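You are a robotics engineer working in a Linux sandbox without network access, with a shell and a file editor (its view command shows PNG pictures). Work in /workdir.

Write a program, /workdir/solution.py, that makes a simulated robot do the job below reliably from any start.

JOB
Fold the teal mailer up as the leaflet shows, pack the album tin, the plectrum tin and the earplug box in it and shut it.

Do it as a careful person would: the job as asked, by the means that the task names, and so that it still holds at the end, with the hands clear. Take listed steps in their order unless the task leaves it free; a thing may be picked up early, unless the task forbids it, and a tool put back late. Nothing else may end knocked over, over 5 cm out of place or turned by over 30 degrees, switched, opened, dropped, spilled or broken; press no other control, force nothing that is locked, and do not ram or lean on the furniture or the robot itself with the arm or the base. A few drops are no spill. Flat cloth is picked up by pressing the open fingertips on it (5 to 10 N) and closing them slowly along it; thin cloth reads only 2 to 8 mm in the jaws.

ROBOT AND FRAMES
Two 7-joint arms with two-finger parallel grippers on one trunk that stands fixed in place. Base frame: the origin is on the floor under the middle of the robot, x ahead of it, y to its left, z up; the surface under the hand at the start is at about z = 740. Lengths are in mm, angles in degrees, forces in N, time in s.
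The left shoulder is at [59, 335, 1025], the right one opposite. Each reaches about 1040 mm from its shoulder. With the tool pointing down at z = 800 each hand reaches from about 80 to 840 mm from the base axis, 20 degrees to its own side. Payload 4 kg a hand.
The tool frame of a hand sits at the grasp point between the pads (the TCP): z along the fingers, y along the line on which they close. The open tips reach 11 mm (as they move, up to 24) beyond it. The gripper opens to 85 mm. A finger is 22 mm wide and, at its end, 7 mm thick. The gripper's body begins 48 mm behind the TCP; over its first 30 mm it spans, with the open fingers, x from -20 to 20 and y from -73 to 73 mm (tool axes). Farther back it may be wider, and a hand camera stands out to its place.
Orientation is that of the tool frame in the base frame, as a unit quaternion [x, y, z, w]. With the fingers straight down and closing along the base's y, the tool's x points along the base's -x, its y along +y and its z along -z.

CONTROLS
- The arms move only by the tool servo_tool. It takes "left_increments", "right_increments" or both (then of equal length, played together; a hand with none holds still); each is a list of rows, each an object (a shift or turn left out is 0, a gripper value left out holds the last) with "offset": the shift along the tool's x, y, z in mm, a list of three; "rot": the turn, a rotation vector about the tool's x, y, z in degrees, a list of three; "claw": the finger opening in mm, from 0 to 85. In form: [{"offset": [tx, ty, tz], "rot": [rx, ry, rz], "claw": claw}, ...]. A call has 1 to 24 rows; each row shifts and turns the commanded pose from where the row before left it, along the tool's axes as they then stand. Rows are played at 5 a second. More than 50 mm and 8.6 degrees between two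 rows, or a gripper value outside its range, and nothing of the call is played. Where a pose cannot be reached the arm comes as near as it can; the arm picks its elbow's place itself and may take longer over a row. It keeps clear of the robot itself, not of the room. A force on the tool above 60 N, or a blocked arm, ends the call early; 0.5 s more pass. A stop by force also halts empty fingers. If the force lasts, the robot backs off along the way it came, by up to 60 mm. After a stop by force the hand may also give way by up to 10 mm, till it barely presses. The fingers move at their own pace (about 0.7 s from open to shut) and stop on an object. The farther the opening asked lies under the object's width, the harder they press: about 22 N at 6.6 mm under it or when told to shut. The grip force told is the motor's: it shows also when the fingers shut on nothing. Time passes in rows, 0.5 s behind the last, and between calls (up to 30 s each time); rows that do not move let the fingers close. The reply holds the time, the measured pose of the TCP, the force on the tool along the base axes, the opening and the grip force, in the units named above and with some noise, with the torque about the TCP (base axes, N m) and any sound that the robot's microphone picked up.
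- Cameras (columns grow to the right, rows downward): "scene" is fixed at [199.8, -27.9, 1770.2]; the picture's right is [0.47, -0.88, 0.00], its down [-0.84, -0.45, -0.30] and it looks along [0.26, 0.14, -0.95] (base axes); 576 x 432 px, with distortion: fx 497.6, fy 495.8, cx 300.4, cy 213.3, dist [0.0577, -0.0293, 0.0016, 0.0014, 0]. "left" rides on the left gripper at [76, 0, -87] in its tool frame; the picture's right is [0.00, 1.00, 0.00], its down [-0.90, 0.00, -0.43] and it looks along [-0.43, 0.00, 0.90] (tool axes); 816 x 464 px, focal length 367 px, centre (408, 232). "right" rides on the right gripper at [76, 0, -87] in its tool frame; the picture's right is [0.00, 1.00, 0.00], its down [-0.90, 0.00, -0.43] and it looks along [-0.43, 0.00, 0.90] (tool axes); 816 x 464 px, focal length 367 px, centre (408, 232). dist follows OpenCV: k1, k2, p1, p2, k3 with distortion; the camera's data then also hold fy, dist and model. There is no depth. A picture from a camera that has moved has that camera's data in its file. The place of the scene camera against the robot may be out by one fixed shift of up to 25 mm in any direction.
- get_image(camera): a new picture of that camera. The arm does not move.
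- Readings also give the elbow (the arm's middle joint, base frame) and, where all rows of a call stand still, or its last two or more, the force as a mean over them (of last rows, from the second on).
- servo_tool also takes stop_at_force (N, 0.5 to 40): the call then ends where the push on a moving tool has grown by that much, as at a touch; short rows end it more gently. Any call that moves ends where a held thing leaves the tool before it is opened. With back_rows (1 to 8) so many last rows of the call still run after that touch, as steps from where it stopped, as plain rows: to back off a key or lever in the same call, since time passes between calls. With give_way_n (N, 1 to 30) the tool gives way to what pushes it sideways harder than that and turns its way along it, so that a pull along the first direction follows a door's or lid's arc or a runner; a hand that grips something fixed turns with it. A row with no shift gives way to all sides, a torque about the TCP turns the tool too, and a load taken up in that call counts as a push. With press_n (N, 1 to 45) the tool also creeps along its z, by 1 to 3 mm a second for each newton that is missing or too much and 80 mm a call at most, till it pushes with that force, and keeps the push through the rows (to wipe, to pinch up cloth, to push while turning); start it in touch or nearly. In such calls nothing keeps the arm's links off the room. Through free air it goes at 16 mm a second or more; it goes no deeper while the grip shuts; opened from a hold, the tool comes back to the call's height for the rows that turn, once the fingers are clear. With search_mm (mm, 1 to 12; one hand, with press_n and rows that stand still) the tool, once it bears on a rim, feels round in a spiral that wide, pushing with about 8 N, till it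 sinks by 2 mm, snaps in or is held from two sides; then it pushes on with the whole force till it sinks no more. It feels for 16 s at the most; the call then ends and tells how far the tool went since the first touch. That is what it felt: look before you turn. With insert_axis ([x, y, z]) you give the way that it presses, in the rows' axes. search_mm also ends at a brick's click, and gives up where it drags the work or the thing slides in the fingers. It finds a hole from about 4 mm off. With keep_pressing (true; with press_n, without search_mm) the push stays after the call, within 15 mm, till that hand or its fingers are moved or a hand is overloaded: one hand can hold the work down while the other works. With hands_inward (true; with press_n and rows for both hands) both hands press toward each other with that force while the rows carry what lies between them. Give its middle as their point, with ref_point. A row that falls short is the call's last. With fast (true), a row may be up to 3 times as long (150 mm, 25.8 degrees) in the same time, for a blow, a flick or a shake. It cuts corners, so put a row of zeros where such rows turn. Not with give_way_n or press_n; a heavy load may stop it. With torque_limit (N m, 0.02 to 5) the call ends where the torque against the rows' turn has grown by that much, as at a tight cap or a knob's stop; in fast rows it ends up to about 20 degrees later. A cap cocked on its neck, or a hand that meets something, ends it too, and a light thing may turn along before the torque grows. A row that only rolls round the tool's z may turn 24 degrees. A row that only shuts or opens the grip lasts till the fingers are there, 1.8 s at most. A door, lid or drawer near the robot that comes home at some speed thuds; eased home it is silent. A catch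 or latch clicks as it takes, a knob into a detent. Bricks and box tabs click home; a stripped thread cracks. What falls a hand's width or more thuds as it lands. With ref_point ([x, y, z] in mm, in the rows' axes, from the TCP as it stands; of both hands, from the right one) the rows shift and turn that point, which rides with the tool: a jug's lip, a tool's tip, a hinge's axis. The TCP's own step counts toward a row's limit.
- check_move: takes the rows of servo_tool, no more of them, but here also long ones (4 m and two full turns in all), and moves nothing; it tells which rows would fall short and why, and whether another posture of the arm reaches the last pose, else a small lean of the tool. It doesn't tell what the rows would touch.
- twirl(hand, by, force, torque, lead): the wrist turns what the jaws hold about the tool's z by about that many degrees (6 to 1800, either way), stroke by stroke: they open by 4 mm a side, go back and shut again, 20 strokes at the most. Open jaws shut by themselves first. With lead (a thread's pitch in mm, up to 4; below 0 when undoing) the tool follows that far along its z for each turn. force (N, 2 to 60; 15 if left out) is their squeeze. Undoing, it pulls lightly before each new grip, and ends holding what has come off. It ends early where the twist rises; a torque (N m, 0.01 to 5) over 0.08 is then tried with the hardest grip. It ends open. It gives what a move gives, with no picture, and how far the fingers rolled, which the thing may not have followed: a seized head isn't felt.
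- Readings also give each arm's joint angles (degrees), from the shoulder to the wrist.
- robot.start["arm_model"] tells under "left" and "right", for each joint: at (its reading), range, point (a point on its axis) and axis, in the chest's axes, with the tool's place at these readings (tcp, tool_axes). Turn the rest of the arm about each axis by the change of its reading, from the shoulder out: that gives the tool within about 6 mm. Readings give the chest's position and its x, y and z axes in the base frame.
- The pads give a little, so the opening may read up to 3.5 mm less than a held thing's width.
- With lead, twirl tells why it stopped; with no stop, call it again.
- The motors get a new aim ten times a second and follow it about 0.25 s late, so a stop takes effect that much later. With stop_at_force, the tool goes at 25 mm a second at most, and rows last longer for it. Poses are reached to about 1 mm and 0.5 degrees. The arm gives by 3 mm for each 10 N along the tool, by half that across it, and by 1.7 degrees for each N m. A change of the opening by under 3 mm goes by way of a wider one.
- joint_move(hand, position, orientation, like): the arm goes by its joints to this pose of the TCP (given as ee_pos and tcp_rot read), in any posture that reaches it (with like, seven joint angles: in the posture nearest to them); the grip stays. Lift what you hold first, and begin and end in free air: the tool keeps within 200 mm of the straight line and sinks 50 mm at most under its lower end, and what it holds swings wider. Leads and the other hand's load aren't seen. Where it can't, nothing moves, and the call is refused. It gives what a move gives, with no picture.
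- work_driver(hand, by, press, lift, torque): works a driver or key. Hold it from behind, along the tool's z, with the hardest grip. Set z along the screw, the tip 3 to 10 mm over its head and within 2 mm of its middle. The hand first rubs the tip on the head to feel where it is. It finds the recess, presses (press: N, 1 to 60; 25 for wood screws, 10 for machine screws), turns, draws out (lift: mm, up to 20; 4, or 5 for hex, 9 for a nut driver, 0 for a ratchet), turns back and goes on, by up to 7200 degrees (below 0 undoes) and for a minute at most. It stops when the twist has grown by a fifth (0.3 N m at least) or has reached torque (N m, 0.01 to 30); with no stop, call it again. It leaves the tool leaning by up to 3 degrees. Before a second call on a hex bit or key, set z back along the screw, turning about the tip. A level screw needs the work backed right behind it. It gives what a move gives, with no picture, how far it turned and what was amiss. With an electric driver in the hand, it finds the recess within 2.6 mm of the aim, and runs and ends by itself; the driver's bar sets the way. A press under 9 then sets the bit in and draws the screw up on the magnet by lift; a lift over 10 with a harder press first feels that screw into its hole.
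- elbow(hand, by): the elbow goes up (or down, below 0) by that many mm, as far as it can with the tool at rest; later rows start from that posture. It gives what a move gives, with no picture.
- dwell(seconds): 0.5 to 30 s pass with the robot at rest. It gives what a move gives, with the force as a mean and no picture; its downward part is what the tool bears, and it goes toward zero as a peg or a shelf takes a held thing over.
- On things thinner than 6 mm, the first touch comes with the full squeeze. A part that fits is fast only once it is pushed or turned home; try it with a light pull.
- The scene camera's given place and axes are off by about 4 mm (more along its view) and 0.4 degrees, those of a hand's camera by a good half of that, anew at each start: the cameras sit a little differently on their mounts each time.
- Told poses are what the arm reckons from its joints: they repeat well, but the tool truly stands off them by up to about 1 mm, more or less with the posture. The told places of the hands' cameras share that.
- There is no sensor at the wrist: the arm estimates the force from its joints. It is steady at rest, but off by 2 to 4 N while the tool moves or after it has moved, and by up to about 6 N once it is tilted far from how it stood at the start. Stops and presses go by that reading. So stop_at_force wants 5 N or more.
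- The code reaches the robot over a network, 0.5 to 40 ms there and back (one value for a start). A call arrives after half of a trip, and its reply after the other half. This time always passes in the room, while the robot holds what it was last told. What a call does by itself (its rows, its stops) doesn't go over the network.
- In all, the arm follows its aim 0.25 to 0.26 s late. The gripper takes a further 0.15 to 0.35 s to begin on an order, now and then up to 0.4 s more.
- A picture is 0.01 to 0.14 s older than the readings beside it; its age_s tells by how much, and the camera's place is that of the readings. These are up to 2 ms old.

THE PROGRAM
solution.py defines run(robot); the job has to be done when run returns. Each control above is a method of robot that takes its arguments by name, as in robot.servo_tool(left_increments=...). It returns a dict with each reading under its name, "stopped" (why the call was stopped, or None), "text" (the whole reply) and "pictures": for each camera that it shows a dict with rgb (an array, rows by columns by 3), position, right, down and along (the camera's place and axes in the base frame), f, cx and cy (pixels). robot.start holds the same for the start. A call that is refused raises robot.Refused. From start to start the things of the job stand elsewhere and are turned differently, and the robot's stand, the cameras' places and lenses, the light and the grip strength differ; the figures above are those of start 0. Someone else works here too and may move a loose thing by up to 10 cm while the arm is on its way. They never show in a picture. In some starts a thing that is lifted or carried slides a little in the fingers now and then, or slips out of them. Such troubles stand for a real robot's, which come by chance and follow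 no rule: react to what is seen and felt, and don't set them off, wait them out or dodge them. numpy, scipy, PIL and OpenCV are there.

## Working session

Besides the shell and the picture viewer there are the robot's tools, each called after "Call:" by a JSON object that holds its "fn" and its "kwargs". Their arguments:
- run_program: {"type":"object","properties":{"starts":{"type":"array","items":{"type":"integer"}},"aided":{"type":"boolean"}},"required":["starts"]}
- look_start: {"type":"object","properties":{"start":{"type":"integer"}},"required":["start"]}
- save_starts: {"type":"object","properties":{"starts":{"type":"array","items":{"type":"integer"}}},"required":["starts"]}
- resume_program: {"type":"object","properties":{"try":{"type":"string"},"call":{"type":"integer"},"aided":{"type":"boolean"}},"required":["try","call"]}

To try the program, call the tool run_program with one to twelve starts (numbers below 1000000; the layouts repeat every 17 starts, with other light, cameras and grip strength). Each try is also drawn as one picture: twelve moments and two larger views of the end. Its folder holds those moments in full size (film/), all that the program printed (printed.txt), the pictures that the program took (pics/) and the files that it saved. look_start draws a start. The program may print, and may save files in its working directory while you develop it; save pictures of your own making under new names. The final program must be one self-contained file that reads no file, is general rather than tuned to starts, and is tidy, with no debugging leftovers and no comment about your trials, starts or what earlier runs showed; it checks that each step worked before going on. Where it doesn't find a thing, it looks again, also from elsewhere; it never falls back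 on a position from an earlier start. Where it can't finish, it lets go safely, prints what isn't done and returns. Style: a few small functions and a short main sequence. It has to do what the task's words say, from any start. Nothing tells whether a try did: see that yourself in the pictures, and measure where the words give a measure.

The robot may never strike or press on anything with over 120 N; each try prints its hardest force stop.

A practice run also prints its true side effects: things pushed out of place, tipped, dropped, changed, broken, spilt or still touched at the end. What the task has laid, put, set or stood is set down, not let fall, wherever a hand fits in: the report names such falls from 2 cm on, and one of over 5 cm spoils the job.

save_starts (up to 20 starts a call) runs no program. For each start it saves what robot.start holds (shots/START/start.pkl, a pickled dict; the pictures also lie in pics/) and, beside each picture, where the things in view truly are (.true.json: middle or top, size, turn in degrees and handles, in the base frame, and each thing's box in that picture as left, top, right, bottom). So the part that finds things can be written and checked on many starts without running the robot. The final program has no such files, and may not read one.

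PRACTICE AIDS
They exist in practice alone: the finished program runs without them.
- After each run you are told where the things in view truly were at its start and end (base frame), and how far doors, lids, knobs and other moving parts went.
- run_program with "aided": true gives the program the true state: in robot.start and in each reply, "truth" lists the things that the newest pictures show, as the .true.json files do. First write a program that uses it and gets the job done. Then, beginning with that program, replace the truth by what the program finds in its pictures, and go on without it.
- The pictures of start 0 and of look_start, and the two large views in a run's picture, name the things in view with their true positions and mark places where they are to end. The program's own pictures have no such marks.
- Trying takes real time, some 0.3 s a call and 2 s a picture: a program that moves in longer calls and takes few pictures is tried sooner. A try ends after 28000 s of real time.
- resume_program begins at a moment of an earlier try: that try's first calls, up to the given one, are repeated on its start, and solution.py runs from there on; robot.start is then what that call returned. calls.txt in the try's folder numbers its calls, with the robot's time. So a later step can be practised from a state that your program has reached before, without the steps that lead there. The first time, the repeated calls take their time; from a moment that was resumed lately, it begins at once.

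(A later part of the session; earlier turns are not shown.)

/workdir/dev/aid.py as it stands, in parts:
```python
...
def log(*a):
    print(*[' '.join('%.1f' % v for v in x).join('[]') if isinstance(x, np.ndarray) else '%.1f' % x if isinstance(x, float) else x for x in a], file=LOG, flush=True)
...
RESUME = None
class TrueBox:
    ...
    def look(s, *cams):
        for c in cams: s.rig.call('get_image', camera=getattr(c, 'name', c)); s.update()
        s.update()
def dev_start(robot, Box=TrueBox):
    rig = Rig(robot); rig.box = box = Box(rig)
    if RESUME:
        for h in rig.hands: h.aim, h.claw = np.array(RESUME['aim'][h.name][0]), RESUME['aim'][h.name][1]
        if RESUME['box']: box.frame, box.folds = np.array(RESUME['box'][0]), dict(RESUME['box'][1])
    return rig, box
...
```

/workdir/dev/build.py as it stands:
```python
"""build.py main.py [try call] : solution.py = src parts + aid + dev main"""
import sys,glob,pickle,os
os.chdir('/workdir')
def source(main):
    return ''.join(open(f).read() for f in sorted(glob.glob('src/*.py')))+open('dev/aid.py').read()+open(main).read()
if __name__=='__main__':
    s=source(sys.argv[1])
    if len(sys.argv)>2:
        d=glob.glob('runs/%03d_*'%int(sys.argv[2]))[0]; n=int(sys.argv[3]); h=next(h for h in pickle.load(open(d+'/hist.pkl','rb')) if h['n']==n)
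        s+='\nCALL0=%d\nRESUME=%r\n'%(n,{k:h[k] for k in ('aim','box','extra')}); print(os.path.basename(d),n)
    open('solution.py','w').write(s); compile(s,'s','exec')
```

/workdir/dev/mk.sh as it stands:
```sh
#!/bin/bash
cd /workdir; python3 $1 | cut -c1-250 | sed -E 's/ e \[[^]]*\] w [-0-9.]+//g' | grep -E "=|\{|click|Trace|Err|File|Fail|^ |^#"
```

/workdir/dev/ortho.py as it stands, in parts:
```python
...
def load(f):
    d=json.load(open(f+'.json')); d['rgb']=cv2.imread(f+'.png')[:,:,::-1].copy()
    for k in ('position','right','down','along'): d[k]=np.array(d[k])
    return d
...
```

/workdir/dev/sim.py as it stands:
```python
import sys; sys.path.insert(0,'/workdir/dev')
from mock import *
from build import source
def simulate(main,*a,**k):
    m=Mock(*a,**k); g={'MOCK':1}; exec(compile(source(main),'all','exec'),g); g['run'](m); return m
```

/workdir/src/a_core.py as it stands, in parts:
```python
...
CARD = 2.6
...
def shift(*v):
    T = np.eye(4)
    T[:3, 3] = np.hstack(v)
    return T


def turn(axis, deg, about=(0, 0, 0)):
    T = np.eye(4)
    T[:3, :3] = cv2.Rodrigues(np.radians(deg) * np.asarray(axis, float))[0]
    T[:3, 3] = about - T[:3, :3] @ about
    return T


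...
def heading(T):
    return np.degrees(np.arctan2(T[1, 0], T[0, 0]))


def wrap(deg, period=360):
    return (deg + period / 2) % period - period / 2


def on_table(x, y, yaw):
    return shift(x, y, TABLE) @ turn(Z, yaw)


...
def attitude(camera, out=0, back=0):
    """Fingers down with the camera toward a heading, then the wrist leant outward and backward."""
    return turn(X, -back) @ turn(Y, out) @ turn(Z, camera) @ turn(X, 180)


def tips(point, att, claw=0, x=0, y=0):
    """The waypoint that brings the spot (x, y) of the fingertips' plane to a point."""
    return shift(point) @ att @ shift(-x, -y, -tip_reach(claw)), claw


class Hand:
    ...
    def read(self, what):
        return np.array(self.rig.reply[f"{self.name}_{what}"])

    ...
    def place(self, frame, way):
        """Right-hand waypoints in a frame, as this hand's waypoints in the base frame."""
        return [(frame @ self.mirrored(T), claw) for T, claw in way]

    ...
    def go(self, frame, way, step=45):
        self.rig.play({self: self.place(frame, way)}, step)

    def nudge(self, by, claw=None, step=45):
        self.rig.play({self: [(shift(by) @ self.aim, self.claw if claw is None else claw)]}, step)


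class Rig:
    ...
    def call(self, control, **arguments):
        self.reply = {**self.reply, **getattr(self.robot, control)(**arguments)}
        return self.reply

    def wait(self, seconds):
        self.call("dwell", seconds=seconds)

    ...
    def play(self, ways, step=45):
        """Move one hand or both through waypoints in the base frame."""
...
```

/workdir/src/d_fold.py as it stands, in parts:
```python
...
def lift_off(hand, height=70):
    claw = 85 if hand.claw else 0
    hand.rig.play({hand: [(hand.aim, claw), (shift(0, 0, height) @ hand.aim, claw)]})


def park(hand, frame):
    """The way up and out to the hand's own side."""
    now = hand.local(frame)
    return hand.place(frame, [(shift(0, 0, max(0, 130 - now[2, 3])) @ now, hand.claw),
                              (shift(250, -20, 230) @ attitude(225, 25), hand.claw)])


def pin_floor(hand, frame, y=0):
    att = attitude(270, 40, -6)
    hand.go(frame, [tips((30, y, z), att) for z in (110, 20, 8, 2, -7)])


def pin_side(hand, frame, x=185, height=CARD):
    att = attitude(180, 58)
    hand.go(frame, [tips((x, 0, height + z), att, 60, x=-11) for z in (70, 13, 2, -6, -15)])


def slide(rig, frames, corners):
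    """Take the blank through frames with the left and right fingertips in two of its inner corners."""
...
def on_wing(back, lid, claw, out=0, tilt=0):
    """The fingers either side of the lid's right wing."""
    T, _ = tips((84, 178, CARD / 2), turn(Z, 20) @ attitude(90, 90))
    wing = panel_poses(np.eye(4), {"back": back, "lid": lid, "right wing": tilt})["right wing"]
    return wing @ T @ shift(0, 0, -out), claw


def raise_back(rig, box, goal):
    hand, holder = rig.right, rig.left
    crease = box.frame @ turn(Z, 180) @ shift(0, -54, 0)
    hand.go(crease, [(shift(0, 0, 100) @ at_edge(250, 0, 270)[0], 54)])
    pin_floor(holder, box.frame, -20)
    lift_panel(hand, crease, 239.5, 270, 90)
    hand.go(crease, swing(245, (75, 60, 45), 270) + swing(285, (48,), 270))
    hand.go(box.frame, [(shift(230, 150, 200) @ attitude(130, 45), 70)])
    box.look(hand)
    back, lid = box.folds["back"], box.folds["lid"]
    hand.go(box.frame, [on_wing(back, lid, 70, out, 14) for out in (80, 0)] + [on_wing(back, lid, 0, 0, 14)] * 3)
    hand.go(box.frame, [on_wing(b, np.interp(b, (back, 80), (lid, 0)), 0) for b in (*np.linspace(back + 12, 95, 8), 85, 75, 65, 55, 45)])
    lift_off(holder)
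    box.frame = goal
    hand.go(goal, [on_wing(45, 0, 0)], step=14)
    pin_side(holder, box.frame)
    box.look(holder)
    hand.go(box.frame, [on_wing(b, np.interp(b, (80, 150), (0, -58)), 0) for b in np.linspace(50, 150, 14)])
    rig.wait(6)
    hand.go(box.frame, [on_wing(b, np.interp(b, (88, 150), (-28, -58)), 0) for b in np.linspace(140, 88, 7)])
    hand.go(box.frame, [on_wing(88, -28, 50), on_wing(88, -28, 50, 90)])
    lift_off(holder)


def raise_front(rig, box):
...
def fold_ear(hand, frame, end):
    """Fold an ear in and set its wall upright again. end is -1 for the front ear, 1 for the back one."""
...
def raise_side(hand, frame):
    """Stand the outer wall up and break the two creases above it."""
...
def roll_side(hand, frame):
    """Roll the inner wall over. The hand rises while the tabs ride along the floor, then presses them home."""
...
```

```bash
cd /workdir && cat > src/e_pack.py <<'EOF'


# ---------------------------------------------------------------- packing

ITEMS = {"album tin": (82, 50), "plectrum tin": (60, 36), "earplug box": (66, 42)}
ITEM_HEIGHT = 16


def over_item(height, width, claw, lean=0):
    """The fingers either side of an item whose X axis points to the hand's camera."""
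    return tips((0, 0, height - 5), attitude(0, lean), width)[0], claw


def pick(hand, item, width, lean=0):
    def way(*stops):
        return {hand: [(item @ T, claw) for T, claw in (over_item(z, width, claw, lean) for z, claw in stops)]}

    wide = min(85, width + 28)
    hand.rig.play(way((90, wide), (15, wide), (0, wide), (0, wide), (0, width), (0, width - 6), (0, width - 6)))
    hand.rig.play(way((8, width - 6), (110, width - 6)), step=25)


def put(hand, item, width, lean=0):
    def way(*stops):
        return {hand: [(item @ T, claw) for T, claw in (over_item(z, width, claw, lean) for z, claw in stops)]}

    hand.rig.play(way((110, hand.claw)), step=30)
    hand.rig.play(way((12, hand.claw), (3, hand.claw), (-1, hand.claw)), step=20)
    hand.rig.play(way((-1, width + 7), (-1, width + 7), (-1, width + 7), (5, width + 7), (120, width + 7)), step=25)
EOF
python3 - <<'EOF'
import re
p='/workdir/src/d_fold.py'; s=open(p).read()
a=s.index("    hand.go(box.frame, [on_wing(b, np.interp(b, (80, 150)"); b=s.index("    lift_off(holder)\n\n\ndef raise_front")
s=s[:a]+'''    hand.go(box.frame, [on_wing(b, np.interp(b, (80, 157), (0, -64)), 0) for b in np.linspace(50, 157, 14)])
    rig.wait(6)
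    hand.go(box.frame, [on_wing(b, lid, 0) for b, lid in ((145, -50), (135, -30), (125, -10), (115, 12), (100, 14), (90, -2), (90, -8))])
    hand.go(box.frame, [on_wing(90, -8, 50), on_wing(90, -8, 50, 90)])
'''+s[b:]
open(p,'w').write(s)
EOF
cat > dev/m1.py <<'EOF'
def facing(T):
    return T @ turn(Z, 180) if abs(wrap(heading(T) - 190)) > 90 else T
def main(robot):
    rig, box = dev_start(robot); R, L = rig.right, rig.left
    items = dict(box.items)
    for h in rig.hands:
        T = shift(480, -230 * h.sign, 1000) @ attitude(180)
        rig.call('joint_move', hand=h.name, position=T[:3, 3].tolist(), orientation=Rotation.from_matrix(T[:3, :3]).as_quat().tolist(), like=[-10, 25, -38, 82, 15, 78, 150]); h.aim = T
    pick(L, facing(items['album tin']), 50); items['album tin'] = on_table(600, 330, 180) @ shift(0, 0, 8); put(L, items['album tin'], 50)
    slide(rig, [box.frame, on_table(380, -50, -90)], ((-1,1),(1,-1)))
    rig.play({L: park(L, box.frame)})
    R.go(box.frame, [(shift(0,100,250)@attitude(c), 54) for c in (200, 90)])
    box.look(R, L)
    raise_back(rig, box, on_table(480, 0, -90))
    rig.play({h: park(h, box.frame) for h in rig.hands})
    box.look(R, L)
    raise_front(rig, box)
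    for hand in (R, L):
        rig.play({h: park(h, box.frame) for h in rig.hands})
        box.look(L, R)
        pin_floor(L, box.frame) if hand is R else pin_side(R, box.frame, 80, 74)
        for end in (-1, 1): fold_ear(hand, box.frame, end)
        rig.play({hand: park(hand, box.frame)})
        box.look(hand)
        raise_side(hand, box.frame)
        box.look(hand)
        roll_side(hand, box.frame)
        hand.nudge(0*Z, 30); lift_off(hand, 110); lift_off(hand.other, 110)
    rig.play({h: park(h, box.frame) for h in rig.hands})
    box.look(L, R, 'scene')
    for k, (name, (_, width)) in enumerate(ITEMS.items()):
        hand = L if items[name][1, 3] > 0 else R
        item = facing(items[name])
        rig.play({hand: [(item @ over_item(170, width, 85)[0], 85)]})
        box.look(hand); item = facing(box.items.get(name, item))
        pick(hand, item, width, 8)
        rig.play({hand: hand.place(box.frame, [(shift(210, 0, 170) @ attitude(270), hand.claw)])}, 30)
        put(hand, box.frame @ shift(0, 4, CARD + 8 + 16 * k) @ turn(Z, -90), width, 8)
        rig.play({hand: park(hand, box.frame)})
    box.look(L, R, 'scene')
EOF
cat > /tmp/t1.py <<'EOF'
import sys; sys.path.insert(0,'/workdir/dev')
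from sim import *
m=simulate('dev/m1.py',429,-82,-85,items=((444,276,-146),(640,145,-165),(663,-289,156)))
EOF
time dev/mk.sh /tmp/t1.py; python3 dev/build.py dev/m1.py
```

```text
18 33s pry R [-1.0 307.8 7.7] lid=3 flap=3
19 35s lift_panel R [-0.5 65.9 222.5] back=69 lid=29 flap=4
20 37s raise_back R [0.1 255.8 198.3] back=27 lid=9 flap=-0
23 41s raise_back R [83.2 158.5 66.6] Rwing=14 {r.linka>right wing 0}
24 45s raise_back R [83.5 137.8 92.2] BOX [391.5 -52.3 -88.8 0.0] back=45 lid=6 Rwing=-0
25 46s lift_off L [-30.1 -18.5 63.0] BOX [390.1 -52.3 -89.0 0.6] back=42 lid=8
26 48s raise_back R [82.4 146.0 88.7] BOX [476.4 -0.2 -90.5 1.1] back=39 lid=6
27 52s pin_side L [-179.6 1.9 11.6] Linner=2
29 55s raise_back R [85.5 -4.4 88.8] BOX [471.8 -0.1 -91.8 1.1] back=142 lid=-48 Rbe=-7 Lbe=-7 Lwall=-4
30 61s raise_back BOX [469.3 0.1 -92.5 0.6] back=139 lid=-46 Rbe=-4 Rwing=-2 Lbe=-4 Lwall=-2
31 65s raise_back R [80.3 72.8 124.2] BOX [468.1 0.5 -92.9 2.3] back=80 lid=3 Rbe=-0 Lbe=-0 Lwall=-4 Ltop=2 Linner=4
32 66s raise_back R [168.6 81.0 156.3] BOX [468.1 -0.0 -92.9 0.0] Rwing=1 Lwall=-0 Ltop=-1 Linner=1
40 78s pry R [0.7 -137.8 7.4] front=11
41 81s lift_panel R [-0.1 -91.4 50.0] front=69
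42 82s raise_front R [-0.4 -142.3 13.5] front=30
45 90s raise_front R [-0.3 -20.4 31.3] BOX [469.9 0.5 -92.3 0.0] front=147 Rfe=-12 Lfe=-12
47 97s raise_front R [-1.5 -136.3 98.3] front=86 Rfe=-1 Lfe=-1
53 109s fold_ear R [53.6 -27.3 15.9] front=80 Rfe=147 {!lim right j4 141}
55 115s fold_ear R [65.7 -65.7 45.4] BOX [471.7 1.0 -91.5 0.0] front=92 Rfe=84
57 118s fold_ear R [163.4 -89.5 45.0] front=86
58 122s fold_ear R [53.9 25.0 16.0] Rbe=142 {l.backbox>left wing 0}
60 129s fold_ear R [66.6 65.6 45.6] BOX [469.4 0.7 -92.7 0.0] back=92 Rbe=81 {l.backbox>left wing 0}
62 132s fold_ear R [163.5 88.4 45.0] back=81
66 139s pry R [247.2 0.9 8.0] Rtop=5 Rinner=5
67 141s lift_panel R [100.5 0.0 132.9] Rfe=87 Rbe=85 Rwall=74 Rtop=18 Rinner=12
68 143s raise_side R [37.6 -0.0 67.3] Rfe=89 Rbe=88 Rwall=88 Rtop=74 Rinner=33
70 148s raise_side R [233.8 -0.0 173.5] Rfe=84 Rbe=81 Rwall=46 Rtop=37 Rinner=13
73 153s roll_side R [74.7 -10.0 66.2] Rfe=89 Rbe=88 Rwall=87 Rtop=47 Rinner=18
74 156s roll_side R [80.2 -10.0 30.4] Rwall=90 Rtop=90 Rinner=90 click 
83 171s fold_ear L [-53.8 -27.5 15.9] front=82 Lfe=148
84 175s fold_ear Rbe=90
85 177s fold_ear L [-66.6 -66.3 45.1] BOX [471.2 0.4 -94.0 0.0] front=91 Lfe=84
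88 185s fold_ear L [-55.2 23.9 15.7] Lbe=140 {r.knucklea>right wing 0}
89 189s fold_ear front=90 {l.knucklea>left front ear 0}
90 191s fold_ear L [-68.9 66.3 45.4] BOX [467.9 -0.3 -92.5 0.0] back=91 lid=-8 Rwing=-10 Lbe=80 {r.knucklea>right wing 1} {r.folla>right wing 2}
91 193s fold_ear BOX [466.7 -0.4 -91.9 0.0] {r.folla>right wing 2}
92 194s fold_ear L [-165.1 90.2 45.0] back=84 lid=2 Rwing=0 {r.folla>right wing 2} {r.knucklea>right wing 0}
93 196s main L [-241.8 -13.4 208.3] {r.knucklea>right wing 0}
95 200s pry L [-248.1 -1.4 0.6] {r.knucklea>right wing 0}
96 201s pry L [-247.3 1.0 7.9] Ltop=5 Linner=5 {r.knucklea>right wing 0}
97 204s lift_panel L [-100.8 0.2 132.9] Lfe=88 Lbe=86 Lwall=74 Ltop=18 Linner=12 {r.knucklea>right wing 0}
98 206s raise_side L [-37.9 0.0 67.3] Lbe=89 Lwall=87 Ltop=74 Linner=34 {r.knucklea>right wing 0} {l.knuckleb>lid 0}
99 208s raise_side {l.knuckleb>lid 0}
100 210s raise_side L [-234.2 0.3 173.5] Lfe=85 Lbe=80 Lwall=46 Ltop=37 Linner=13 {l.knuckleb>lid 0} {r.knucklea>right wing 0}
103 215s roll_side L [-74.7 -10.0 66.2] Lfe=89 Lbe=89 Lwall=87 Ltop=47 Linner=18
104 219s roll_side L [-79.1 -10.0 31.1] BOX [467.1 -0.5 -91.8 2.3] Lwall=89 Ltop=90 Linner=91 click  {r.knucklea>right wing 0}
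105 220s roll_side L [-80.1 -10.1 14.7] BOX [467.1 -0.5 -91.8 0.0] {r.knucklea>right wing 0}
108 223s lift_off R [77.7 -0.5 182.6] BOX [467.8 -2.1 -91.6 0.0] front=88 back=78 {r.folla>right wing 1}
124 245s pick L [-152.8 166.6 3.4] BOX [468.1 -1.6 -92.1 10.8] lid=-0 {l.bracket>left wing 1} {l.cyl>left wing 1}
125 247s pick L [-162.2 146.1 112.8] BOX [474.7 2.5 -97.2 0.0] lid=3 {l.cyl>left wing 1} {l.bracket>left wing 1}
real	0m27.783s
user	0m27.820s
sys	0m0.074s
```

Call:
{"fn": "save_starts", "kwargs": {"starts": [17,18,19,20,21,22,23,24,25,26,27,28,29,30,31,32,33,35,52,69]}}

```text
shots/17: start.pkl, pics/000_scene.true.json, pics/000_right.true.json, pics/000_left.true.json
shots/18: start.pkl, pics/000_scene.true.json, pics/000_right.true.json, pics/000_left.true.json
shots/19: start.pkl, pics/000_scene.true.json, pics/000_right.true.json, pics/000_left.true.json
shots/20: start.pkl, pics/000_scene.true.json, pics/000_right.true.json, pics/000_left.true.json
shots/21: start.pkl, pics/000_scene.true.json, pics/000_right.true.json, pics/000_left.true.json
shots/22: start.pkl, pics/000_scene.true.json, pics/000_right.true.json, pics/000_left.true.json
shots/23: start.pkl, pics/000_scene.true.json, pics/000_right.true.json, pics/000_left.true.json
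shots/24: start.pkl, pics/000_scene.true.json, pics/000_right.true.json, pics/000_left.true.json
shots/25: start.pkl, pics/000_scene.true.json, pics/000_right.true.json, pics/000_left.true.json
shots/26: start.pkl, pics/000_scene.true.json, pics/000_right.true.json, pics/000_left.true.json
shots/27: start.pkl, pics/000_scene.true.json, pics/000_right.true.json, pics/000_left.true.json
shots/28: start.pkl, pics/000_scene.true.json, pics/000_right.true.json, pics/000_left.true.json
shots/29: start.pkl, pics/000_scene.true.json, pics/000_right.true.json, pics/000_left.true.json
shots/30: start.pkl, pics/000_scene.true.json, pics/000_right.true.json, pics/000_left.true.json
shots/31: start.pkl, pics/000_scene.true.json, pics/000_right.true.json, pics/000_left.true.json
shots/32: start.pkl, pics/000_scene.true.json, pics/000_right.true.json, pics/000_left.true.json
shots/33: start.pkl, pics/000_scene.true.json, pics/000_right.true.json, pics/000_left.true.json
shots/35: start.pkl, pics/000_scene.true.json, pics/000_right.true.json, pics/000_left.true.json
shots/52: start.pkl, pics/000_scene.true.json, pics/000_right.true.json, pics/000_left.true.json
shots/69: start.pkl, pics/000_scene.true.json, pics/000_right.true.json, pics/000_left.true.json
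```

```bash
cd /workdir && python3 - <<'EOF'
import json,glob,pickle
for s in sorted((int(p.split('/')[1]) for p in glob.glob('shots/*')),key=lambda s:(s%17,s)):
    T={}
    for c in ('scene','left','right'):
        for t in json.load(open(f'shots/{s}/pics/000_{c}.true.json'))['things']: T[t['name']]=t
    st=pickle.load(open(f'shots/{s}/start.pkl','rb'))
    print(s%17,s,*[(*[int(v) for v in T[n]['centre'][:2]],int(T[n]['yaw'])) if n in T else None for n in ('teal mailer','album tin','plectrum tin','earplug box')],T['teal mailer']['centre'][2],round(st['pictures']['scene']['f'],1),[int(v) for v in st['left_ee_pos']],[int(v) for v in st['right_ee_pos']])
EOF
```

```text
0 0 (502, -71, -40) (371, 342, -149) (530, 225, 132) (585, -318, -102) 741.0 497.6 [498, 216, 1032] [519, -157, 1001]
0 17 (502, -71, -40) (371, 342, -149) (530, 225, 132) (585, -318, -102) 741.0 484.8 [484, 246, 999] [430, -162, 1058]
1 1 (429, -82, -85) (444, 276, -146) (640, 145, -165) (663, -289, 156) 741.0 359.7 [507, 193, 979] [499, -216, 1041]
1 18 (429, -82, -85) (444, 276, -146) (640, 145, -165) (663, -289, 156) 741.0 559.2 [429, 163, 1080] [495, -223, 1021]
1 35 (429, -82, -85) (444, 276, -146) (640, 144, -165) (663, -289, 156) 741.0 469.5 [495, 221, 1013] [434, -152, 1073]
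1 52 (429, -82, -85) (444, 276, -146) (640, 145, -165) (663, -289, 156) 741.0 386.7 [443, 121, 1058] [502, -206, 1015]
1 69 (429, -82, -85) (444, 276, -146) (640, 145, -165) (663, -289, 156) 741.0 471.9 [428, 165, 1069] [495, -223, 1057]
2 2 (406, 10, -111) (388, 336, -154) (542, 280, -9) (522, -356, -160) 741.0 467.6 [544, 323, 989] [512, -182, 1035]
2 19 (406, 10, -111) (388, 336, -154) (542, 280, -9) (522, -356, -160) 741.0 546.9 [490, 234, 990] [508, -191, 1041]
3 3 (430, 30, -63) (358, 331, -90) (478, 287, 80) (456, -297, -91) 741.0 432.2 [461, 286, 1076] [528, -126, 1005]
3 20 (430, 30, -63) (358, 331, -90) (478, 287, 80) (456, -297, -91) 741.0 593.2 [520, 348, 1000] [533, -100, 1018]
4 4 (527, -48, -81) (505, 252, -147) (605, 206, 96) (572, -366, -163) 741.0 496.5 [517, 163, 992] [492, -229, 979]
4 21 (527, -48, -81) (505, 252, -147) (605, 205, 96) (572, -366, -163) 741.0 449.2 [499, 216, 1057] [508, -191, 1001]
5 5 (606, 44, 84) (472, 372, -73) (631, 377, 129) (405, -175, -42) 741.0 355.3 [498, 305, 1048] [528, -127, 992]
5 22 (606, 45, 84) (472, 372, -73) (631, 377, 129) (405, -175, -42) 741.0 376.7 [459, 290, 1052] [441, -126, 1051]
6 6 (388, -44, -117) (336, 299, -7) (597, 161, -158) (419, -300, -172) 741.0 460.1 [493, 227, 1060] [423, -181, 1073]
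6 23 (388, -44, -117) (336, 299, -7) (597, 161, -158) (419, -300, -172) 741.0 593.2 [475, 262, 1057] [482, -250, 1079]
7 7 (434, -39, 46) (405, 269, -169) (475, 370, 67) (523, -268, -65) 741.0 498.6 [487, 239, 1065] [519, -159, 1027]
7 24 (434, -39, 46) (406, 269, -169) (475, 370, 67) (523, -269, -65) 741.0 531.4 [467, 277, 1071] [507, -196, 1003]
8 8 (582, -85, -123) (542, 204, 69) (664, 210, 39) (547, -363, 49) 741.0 407.9 [507, 193, 1035] [507, -195, 988]
8 25 (582, -85, -123) (542, 204, 69) (664, 210, 39) (548, -362, 49) 741.0 316.7 [507, 195, 1016] [493, -228, 1060]
9 9 (462, -98, -19) (393, 206, 103) (335, 76, -109) (350, -295, 144) 741.0 503.1 [510, 185, 986] [473, -267, 1079]
9 26 (462, -98, -19) (393, 206, 103) (335, 76, -109) (350, -295, 144) 741.0 366.7 [525, 137, 986] [551, -335, 973]
10 10 (538, 18, 97) (347, 206, -178) (685, 255, -32) (366, -230, 177) 741.0 566.7 [525, 341, 978] [520, -155, 995]
10 27 (538, 18, 97) (347, 206, -178) (685, 255, -32) (366, -230, 177) 741.0 391.5 [495, 222, 987] [518, -161, 983]
11 11 (379, 177, -118) (390, 452, -56) (652, 349, 98) (446, -239, 86) 741.0 463.0 [473, 525, 1036] [375, -17, 1054]
11 28 (379, 177, -118) (390, 452, -56) (652, 350, 98) (446, -239, 86) 741.0 593.2 [495, 566, 992] [374, 33, 995]
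12 12 (502, 85, -129) (459, 318, 70) (696, 325, -9) (663, -265, 101) 741.0 467.1 [474, 263, 1080] [447, -107, 1045]
12 29 (502, 85, -129) (459, 318, 70) (696, 325, -9) (663, -265, 101) 741.0 372.4 [468, 361, 1046] [451, -88, 1068]
13 13 (473, 48, -88) (436, 395, 75) (600, 241, -81) (405, -233, -56) 741.0 383.0 [545, 405, 1006] [532, -108, 994]
13 30 (473, 48, -88) (436, 395, 75) (600, 241, -81) (405, -233, -56) 741.0 590.7 [513, 360, 987] [455, -68, 1038]
14 14 (419, 101, -69) (312, 439, -102) (548, 483, -34) (374, -169, -40) 741.0 390.3 [538, 472, 1010] [375, 27, 1010]
14 31 (419, 101, -69) None (548, 483, -34) (374, -169, -40) 741.0 330.0 [503, 526, 989] [375, 31, 981]
15 15 (357, 23, -118) (610, 171, -84) (311, 308, 51) (395, -360, 48) 741.0 593.2 [545, 310, 978] [510, -188, 1021]
15 32 (357, 23, -118) (610, 171, -84) (311, 308, 51) (395, -360, 48) 741.0 371.0 [424, 178, 1069] [443, -123, 1055]
16 16 (573, -48, -132) (450, 226, -22) (824, 260, -117) (601, -357, 41) 741.0 367.1 [492, 228, 1032] [491, -233, 1023]
16 33 (573, -48, -132) (450, 226, -22) (824, 259, -117) (600, -357, 41) 741.0 593.2 [490, 233, 1031] [507, -194, 1043]
```

```bash
cd /workdir && python3 - <<'EOF'
p='/workdir/src/d_fold.py'; s=open(p).read()
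a=s.index("    hand.go(box.frame, [on_wing(b, np.interp(b, (80, 157)"); b=s.index("    lift_off(holder)\n\n\ndef raise_front")
s=s[:a]+'''    B, Ld, back_way = V((157, -64, ((145, -52), (130, -30), (115, -5), (100, -5), (90, -15))),
                        (162, -70, ((145, -52), (130, -30), (115, -5), (100, -5), (90, -15))),
                        (158, -55, ((145, -50), (130, -40), (115, -30), (100, -25), (90, -22))))
    hand.go(box.frame, [on_wing(b, np.interp(b, (80, B), (0, Ld)), 0) for b in np.linspace(50, B, 14)])
    rig.wait(6)
    hand.go(box.frame, [on_wing(b, lid, 0) for b, lid in back_way])
    hand.go(box.frame, [on_wing(*back_way[-1], 50), on_wing(*back_way[-1], 50, 90)])
'''+s[b:]
open(p,'w').write(s)
p='/workdir/dev/aid.py'; s=open(p).read()
s=s.replace("def dev_start(robot, Box=TrueBox):\n","""VAR = 0
def V(*a): return a[min(VAR, len(a) - 1)]
def dev_start(robot, Box=TrueBox):
    global VAR
    if not RESUME and 'pictures' in robot.start: VAR = {559: 1, 469: 2, 386: 3, 471: 4}.get(int(robot.start['pictures']['scene']['f']), 0)
""")
open(p,'w').write(s)
p='/workdir/dev/m1.py'; s=open(p).read()
s=s.replace("""    pick(L, facing(items['album tin']), 50); items['album tin'] = on_table(600, 330, 180) @ shift(0, 0, 8); put(L, items['album tin'], 50)
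""","""    for name, spot in (('album tin', (570, 390)), ('plectrum tin', (680, 340))):
        pick(L, facing(items[name]), ITEMS[name][1]); items[name] = on_table(*spot, 180) @ shift(0, 0, 8); put(L, items[name], ITEMS[name][1])
""")
open(p,'w').write(s)
EOF
python3 dev/build.py dev/m1.py; cat > dev/lg.sh <<'EOF'
#!/bin/bash
# lg.sh dirpattern [from] [to]
cd /workdir; for D in runs/$1; do echo "== $D"; awk -v a=${2:-0} -v b=${3:-9999} '($1+0>=a && $1+0<=b) || $1+0==0' $D/log.txt | cut -c1-230; done
EOF
chmod +x dev/lg.sh
```

```text
(no output)
```

Call:
{"fn": "run_program", "kwargs": {"starts": [1,18,35], "aided": true}}

```text
start 1: the program ran to its end; ended at 328 s after 147 calls; force stops 0; side effects: none; picture: runs/031_start1/film.png
truly, at the start (base frame, mm): teal mailer middle [429.0, -82.0, 741.0], turned -85.0 degrees; album tin middle [444.0, 276.0, 748.0], turned -146.0 degrees; teal mailer inside top [433.0, -81.0, 743.0], turned -85.0 degrees; plectrum tin middle [640.0, 145.0, 748.0], turned -165.0 degrees; earplug box middle [663.0, -289.0, 748.0], turned 156.0 degrees; teal mailer left inner wall middle [413.0, 114.0, 741.0], turned to 0.0 degrees (shut 90.0, open 0.0); teal mailer left wall top middle [416.0, 76.0, 741.0], turned to 0.0 degrees (shut 90.0, open 0.0); teal mailer left back ear middle [508.0, 29.0, 741.0], turned to 0.0 degrees (shut 90.0, open 0.0); teal mailer left outer wall middle [419.0, 37.0, 741.0], turned to -0.0 degrees (shut 90.0, open 0.0); teal mailer left lid wing middle [597.0, 31.0, 741.0], turned to 0.0 degrees (shut 90.0, open 0.0); teal mailer right back ear middle [526.0, -178.0, 741.0], turned to 0.0 degrees (shut 90.0, open 0.0); teal mailer right wall top middle [443.0, -239.0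, 741.0], turned to 0.0 degrees (shut 90.0, open 0.0); teal mailer right outer wall middle [440.0, -200.0, 741.0], turned to -0.0 degrees (shut 90.0, open 0.0); teal mailer right inner wall middle [446.0, -277.0, 741.0], turned to 0.0 degrees (shut 90.0, open 0.0); teal mailer right lid wing middle [614.0, -164.0, 741.0], turned to 0.0 degrees (shut 90.0, open 0.0); teal mailer back wall middle [519.0, -74.0, 741.0], turned to -0.0 degrees (shut 90.0, open 0.0)
truly, at the end (base frame, mm): teal mailer middle [478.0, -1.0, 741.0], turned -88.0 degrees; album tin middle [482.0, -3.0, 751.0], turned -177.0 degrees; teal mailer inside top [482.0, -1.0, 743.0], turned -88.0 degrees; plectrum tin middle [481.0, -2.0, 767.0], turned -177.0 degrees; earplug box middle [482.0, 1.0, 783.0], turned -178.0 degrees; teal mailer right wall top middle [483.0, -131.0, 798.0], turned to 37.6 degrees (shut 90.0, open 0.0); teal mailer right inner wall middle [482.0, -101.0, 819.0], turned to 63.6 degrees (shut 90.0, open 0.0); teal mailer left lid wing middle [556.0, 101.0, 859.0], turned to 0.0 degrees (shut 90.0, open 0.0); teal mailer right lid wing middle [564.0, -96.0, 859.0], turned to 0.1 degrees (shut 90.0, open 0.0); teal mailer left wall top middle [474.0, 79.0, 813.0], turned to 83.0 degrees (shut 90.0, open 0.0); teal mailer right outer wall middle [482.0, -108.0, 768.0], turned to 48.8 degrees (shut 90.0, open 0.0); teal mailer left outer wall middle [474.0, 82.0, 777.0], turned to 89.6 degrees (shut 90.0, open 0.0); teal mailer right front ear middle [452.0, -83.0, 775.0], turned to 87.0 degrees (shut 90.0, open 0.0); teal mailer left inner wall middle [474.0, 75.0, 778.0], turned to 96.4 degrees (shut 90.0, open 0.0); teal mailer right back ear middle [514.0, -82.0,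 777.0], turned to 82.5 degrees (shut 90.0, open 0.0); teal mailer left back ear middle [507.0, 81.0, 777.0], turned to 89.5 degrees (shut 90.0, open 0.0)
truly, parts that move: teal mailer left inner wall turns from 90 (shut) to 0 (open) degrees: 0 at the start, 0 to 110.1 on the way, 96.4 at the end; teal mailer left wall top turns from 90 (shut) to 0 (open) degrees: 0 at the start, -1 to 83.1 on the way, 83 at the end; teal mailer left back ear turns from 90 (shut) to 0 (open) degrees: 0 at the start, -40.4 to 142.5 on the way, 89.5 at the end; teal mailer left outer wall turns from 90 (shut) to 0 (open) degrees: -0 at the start, -2.1 to 90 on the way, 89.6 at the end; teal mailer left lid wing turns from 90 (shut) to 0 (open) degrees: 0 at the start, 0 to 0 on the way, 0 at the end; teal mailer right back ear turns from 90 (shut) to 0 (open) degrees: 0 at the start, -40.4 to 141.6 on the way, 82.5 at the end; teal mailer right wall top turns from 90 (shut) to 0 (open) degrees: 0 at the start, 0 to 70.5 on the way, 37.6 at the end; teal mailer right outer wall turns from 90 (shut) to 0 (open) degrees: -0 at the start, -0 to 90.3 on the way, 48.8 at the end

start 18: the program ran to its end; ended at 335 s after 147 calls; force stops 0; side effects: none; picture: runs/031_start18/film.png
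truly, at the start (base frame, mm): teal mailer middle [429.0, -82.0, 741.0], turned -85.0 degrees; album tin middle [444.0, 276.0, 748.0], turned -146.0 degrees; teal mailer inside top [433.0, -81.0, 743.0], turned -85.0 degrees; plectrum tin middle [640.0, 145.0, 748.0], turned -165.0 degrees; earplug box middle [663.0, -289.0, 748.0], turned 156.0 degrees; teal mailer right wall top middle [443.0, -239.0, 741.0], turned to 0.0 degrees (shut 90.0, open 0.0); teal mailer right back ear middle [526.0, -178.0, 741.0], turned to 0.0 degrees (shut 90.0, open 0.0); teal mailer right outer wall middle [440.0, -200.0, 741.0], turned to -0.0 degrees (shut 90.0, open 0.0); teal mailer right inner wall middle [446.0, -277.0, 741.0], turned to 0.0 degrees (shut 90.0, open 0.0); teal mailer right lid wing middle [614.0, -164.0, 741.0], turned to 0.0 degrees (shut 90.0, open 0.0); teal mailer right front ear middle [351.0, -193.0, 741.0], turned to -0.0 degrees (shut 90.0, open 0.0); teal mailer back wall middle [519.0, -74.0, 741.0], turned to -0.0 degrees (shut 90.0, open 0.0); teal mailer lid middle [606.0, -66.0, 741.0], turned to -0.0 degrees (shut 90.0, open 0.0); teal mailer left inner wall middle [413.0, 114.0, 741.0], turned to 0.0 degrees (shut 90.0, open 0.0); teal mailer front wall middle [341.0, -89.0, 741.0], turned to 0.0 degrees (shut 90.0, open 0.0); teal mailer left wall top middle [416.0, 76.0, 741.0], turned to 0.0 degrees (shut 90.0, open 0.0)
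truly, at the end (base frame, mm): teal mailer middle [479.0, -6.0, 741.0], turned -88.0 degrees; album tin middle [483.0, -5.0, 751.0], turned -178.0 degrees; teal mailer inside top [483.0, -5.0, 743.0], turned -88.0 degrees; plectrum tin middle [482.0, -6.0, 767.0], turned -177.0 degrees; earplug box middle [482.0, -6.0, 783.0], turned -177.0 degrees; teal mailer right wall top middle [485.0, -135.0, 799.0], turned to 34.2 degrees (shut 90.0, open 0.0); teal mailer right inner wall middle [483.0, -105.0, 819.0], turned to 67.7 degrees (shut 90.0, open 0.0); teal mailer right lid wing middle [567.0, -100.0, 858.0], turned to -1.3 degrees (shut 90.0, open 0.0); teal mailer left lid wing middle [558.0, 96.0, 858.0], turned to 0.0 degrees (shut 90.0, open 0.0); teal mailer left wall top middle [476.0, 75.0, 813.0], turned to 80.9 degrees (shut 90.0, open 0.0); teal mailer right outer wall middle [484.0, -112.0, 769.0], turned to 49.6 degrees (shut 90.0, open 0.0); teal mailer left outer wall middle [476.0, 78.0, 777.0], turned to 89.7 degrees (shut 90.0, open 0.0); teal mailer right front ear middle [452.0, -88.0, 776.0], turned to 85.8 degrees (shut 90.0, open 0.0); teal mailer left inner wall middle [476.0, 71.0, 779.0], turned to 98.4 degrees (shut 90.0, open 0.0); teal mailer right back ear middle [515.0, -87.0, 777.0], turned to 83.5 degrees (shut 90.0, open 0.0); teal mailer left back ear middle [508.0, 76.0, 777.0], turned to 89.5 degrees (shut 90.0, open 0.0)
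truly, parts that move: teal mailer right wall top turns from 90 (shut) to 0 (open) degrees: 0 at the start, -0.1 to 59.6 on the way, 34.2 at the end; teal mailer right back ear turns from 90 (shut) to 0 (open) degrees: 0 at the start, -65.3 to 131.5 on the way, 83.5 at the end; teal mailer right outer wall turns from 90 (shut) to 0 (open) degrees: -0 at the start, -0 to 90.4 on the way, 49.6 at the end; teal mailer right inner wall turns from 90 (shut) to 0 (open) degrees: 0 at the start, 0 to 120.7 on the way, 67.7 at the end; teal mailer right lid wing turns from 90 (shut) to 0 (open) degrees: 0 at the start, -2.1 to 13.5 on the way, -1.3 at the end; teal mailer right front ear turns from 90 (shut) to 0 (open) degrees: -0 at the start, -40.9 to 148.5 on the way, 85.8 at the end; teal mailer back wall turns from 90 (shut) to 0 (open) degrees: -0 at the start, -0 to 92.7 on the way, 86.7 at the end; teal mailer lid turns from 90 (shut) to 0 (open) degrees: -0 at the start, -65.8 to 33.7 on the way, -25.2 at the end

start 35: the program ran to its end; ended at 330 s after 147 calls; force stops 0; side effects: none; picture: runs/031_start35/film.png
truly, at the start (base frame, mm): teal mailer middle [429.0, -82.0, 741.0], turned -85.0 degrees; album tin middle [444.0, 276.0, 748.0], turned -146.0 degrees; teal mailer inside top [433.0, -81.0, 743.0], turned -85.0 degrees; plectrum tin middle [640.0, 144.0, 748.0], turned -165.0 degrees; earplug box middle [663.0, -289.0, 748.0], turned 156.0 degrees; teal mailer left inner wall middle [413.0, 114.0, 741.0], turned to 0.0 degrees (shut 90.0, open 0.0); teal mailer left wall top middle [416.0, 76.0, 741.0], turned to 0.0 degrees (shut 90.0, open 0.0); teal mailer left back ear middle [508.0, 29.0, 741.0], turned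 to 0.0 degrees (shut 90.0, open 0.0); teal mailer right outer wall middle [440.0, -200.0, 741.0], turned to -0.0 degrees (shut 90.0, open 0.0); teal mailer left outer wall middle [419.0, 37.0, 741.0], turned to -0.0 degrees (shut 90.0, open 0.0); teal mailer right wall top middle [443.0, -239.0, 741.0], turned to 0.0 degrees (shut 90.0, open 0.0); teal mailer right front ear middle [351.0, -193.0, 741.0], turned to -0.0 degrees (shut 90.0, open 0.0); teal mailer right back ear middle [526.0, -178.0, 741.0], turned to 0.0 degrees (shut 90.0, open 0.0); teal mailer left lid wing middle [597.0, 31.0, 741.0], turned to 0.0 degrees (shut 90.0, open 0.0); teal mailer front wall middle [341.0, -89.0, 741.0], turned to 0.0 degrees (shut 90.0, open 0.0); teal mailer back wall middle [519.0, -74.0, 741.0], turned to -0.0 degrees (shut 90.0, open 0.0)
truly, at the end (base frame, mm): teal mailer middle [477.0, -1.0, 741.0], turned -90.0 degrees; album tin middle [482.0, -2.0, 751.0], turned -180.0 degrees; teal mailer inside top [481.0, -1.0, 743.0], turned -90.0 degrees; plectrum tin middle [481.0, -1.0, 767.0], turned 180.0 degrees; earplug box middle [480.0, 1.0, 783.0], turned -180.0 degrees; teal mailer right wall top middle [477.0, -132.0, 798.0], turned to 36.7 degrees (shut 90.0, open 0.0); teal mailer left wall top middle [477.0, 129.0, 798.0], turned to 54.5 degrees (shut 90.0, open 0.0); teal mailer right inner wall middle [477.0, -102.0, 819.0], turned to 64.6 degrees (shut 90.0, open 0.0); teal mailer left inner wall middle [477.0, 98.0, 819.0], turned to 45.9 degrees (shut 90.0, open 0.0); teal mailer left lid wing middle [563.0, 97.0, 858.0], turned to 0.0 degrees (shut 90.0, open 0.0); teal mailer right lid wing middle [563.0, -99.0, 858.0], turned to -0.9 degrees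 (shut 90.0, open 0.0); teal mailer right outer wall middle [477.0, -108.0, 768.0], turned to 48.1 degrees (shut 90.0, open 0.0); teal mailer left outer wall middle [477.0, 106.0, 768.0], turned to 48.5 degrees (shut 90.0, open 0.0); teal mailer right front ear middle [446.0, -82.0, 776.0], turned to 86.5 degrees (shut 90.0, open 0.0); teal mailer left front ear middle [446.0, 82.0, 776.0], turned to 84.5 degrees (shut 90.0, open 0.0); teal mailer right back ear middle [511.0, -84.0, 778.0], turned to 81.3 degrees (shut 90.0, open 0.0)
truly, parts that move: teal mailer left inner wall turns from 90 (shut) to 0 (open) degrees: 0 at the start, 0 to 81.7 on the way, 45.9 at the end; teal mailer left wall top turns from 90 (shut) to 0 (open) degrees: 0 at the start, -1 to 93.4 on the way, 54.5 at the end; teal mailer left back ear turns from 90 (shut) to 0 (open) degrees: 0 at the start, -37.7 to 142.2 on the way, 81.3 at the end; teal mailer right outer wall turns from 90 (shut) to 0 (open) degrees: -0 at the start, -0 to 90.3 on the way, 48.1 at the end; teal mailer left outer wall turns from 90 (shut) to 0 (open) degrees: -0 at the start, -1.3 to 89.2 on the way, 48.5 at the end; teal mailer right wall top turns from 90 (shut) to 0 (open) degrees: 0 at the start, -0.1 to 68.3 on the way, 36.7 at the end; teal mailer right front ear turns from 90 (shut) to 0 (open) degrees: -0 at the start, -35.8 to 151 on the way, 86.5 at the end; teal mailer right back ear turns from 90 (shut) to 0 (open) degrees: 0 at the start, -37.7 to 142.1 on the way, 81.3 at the end
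```

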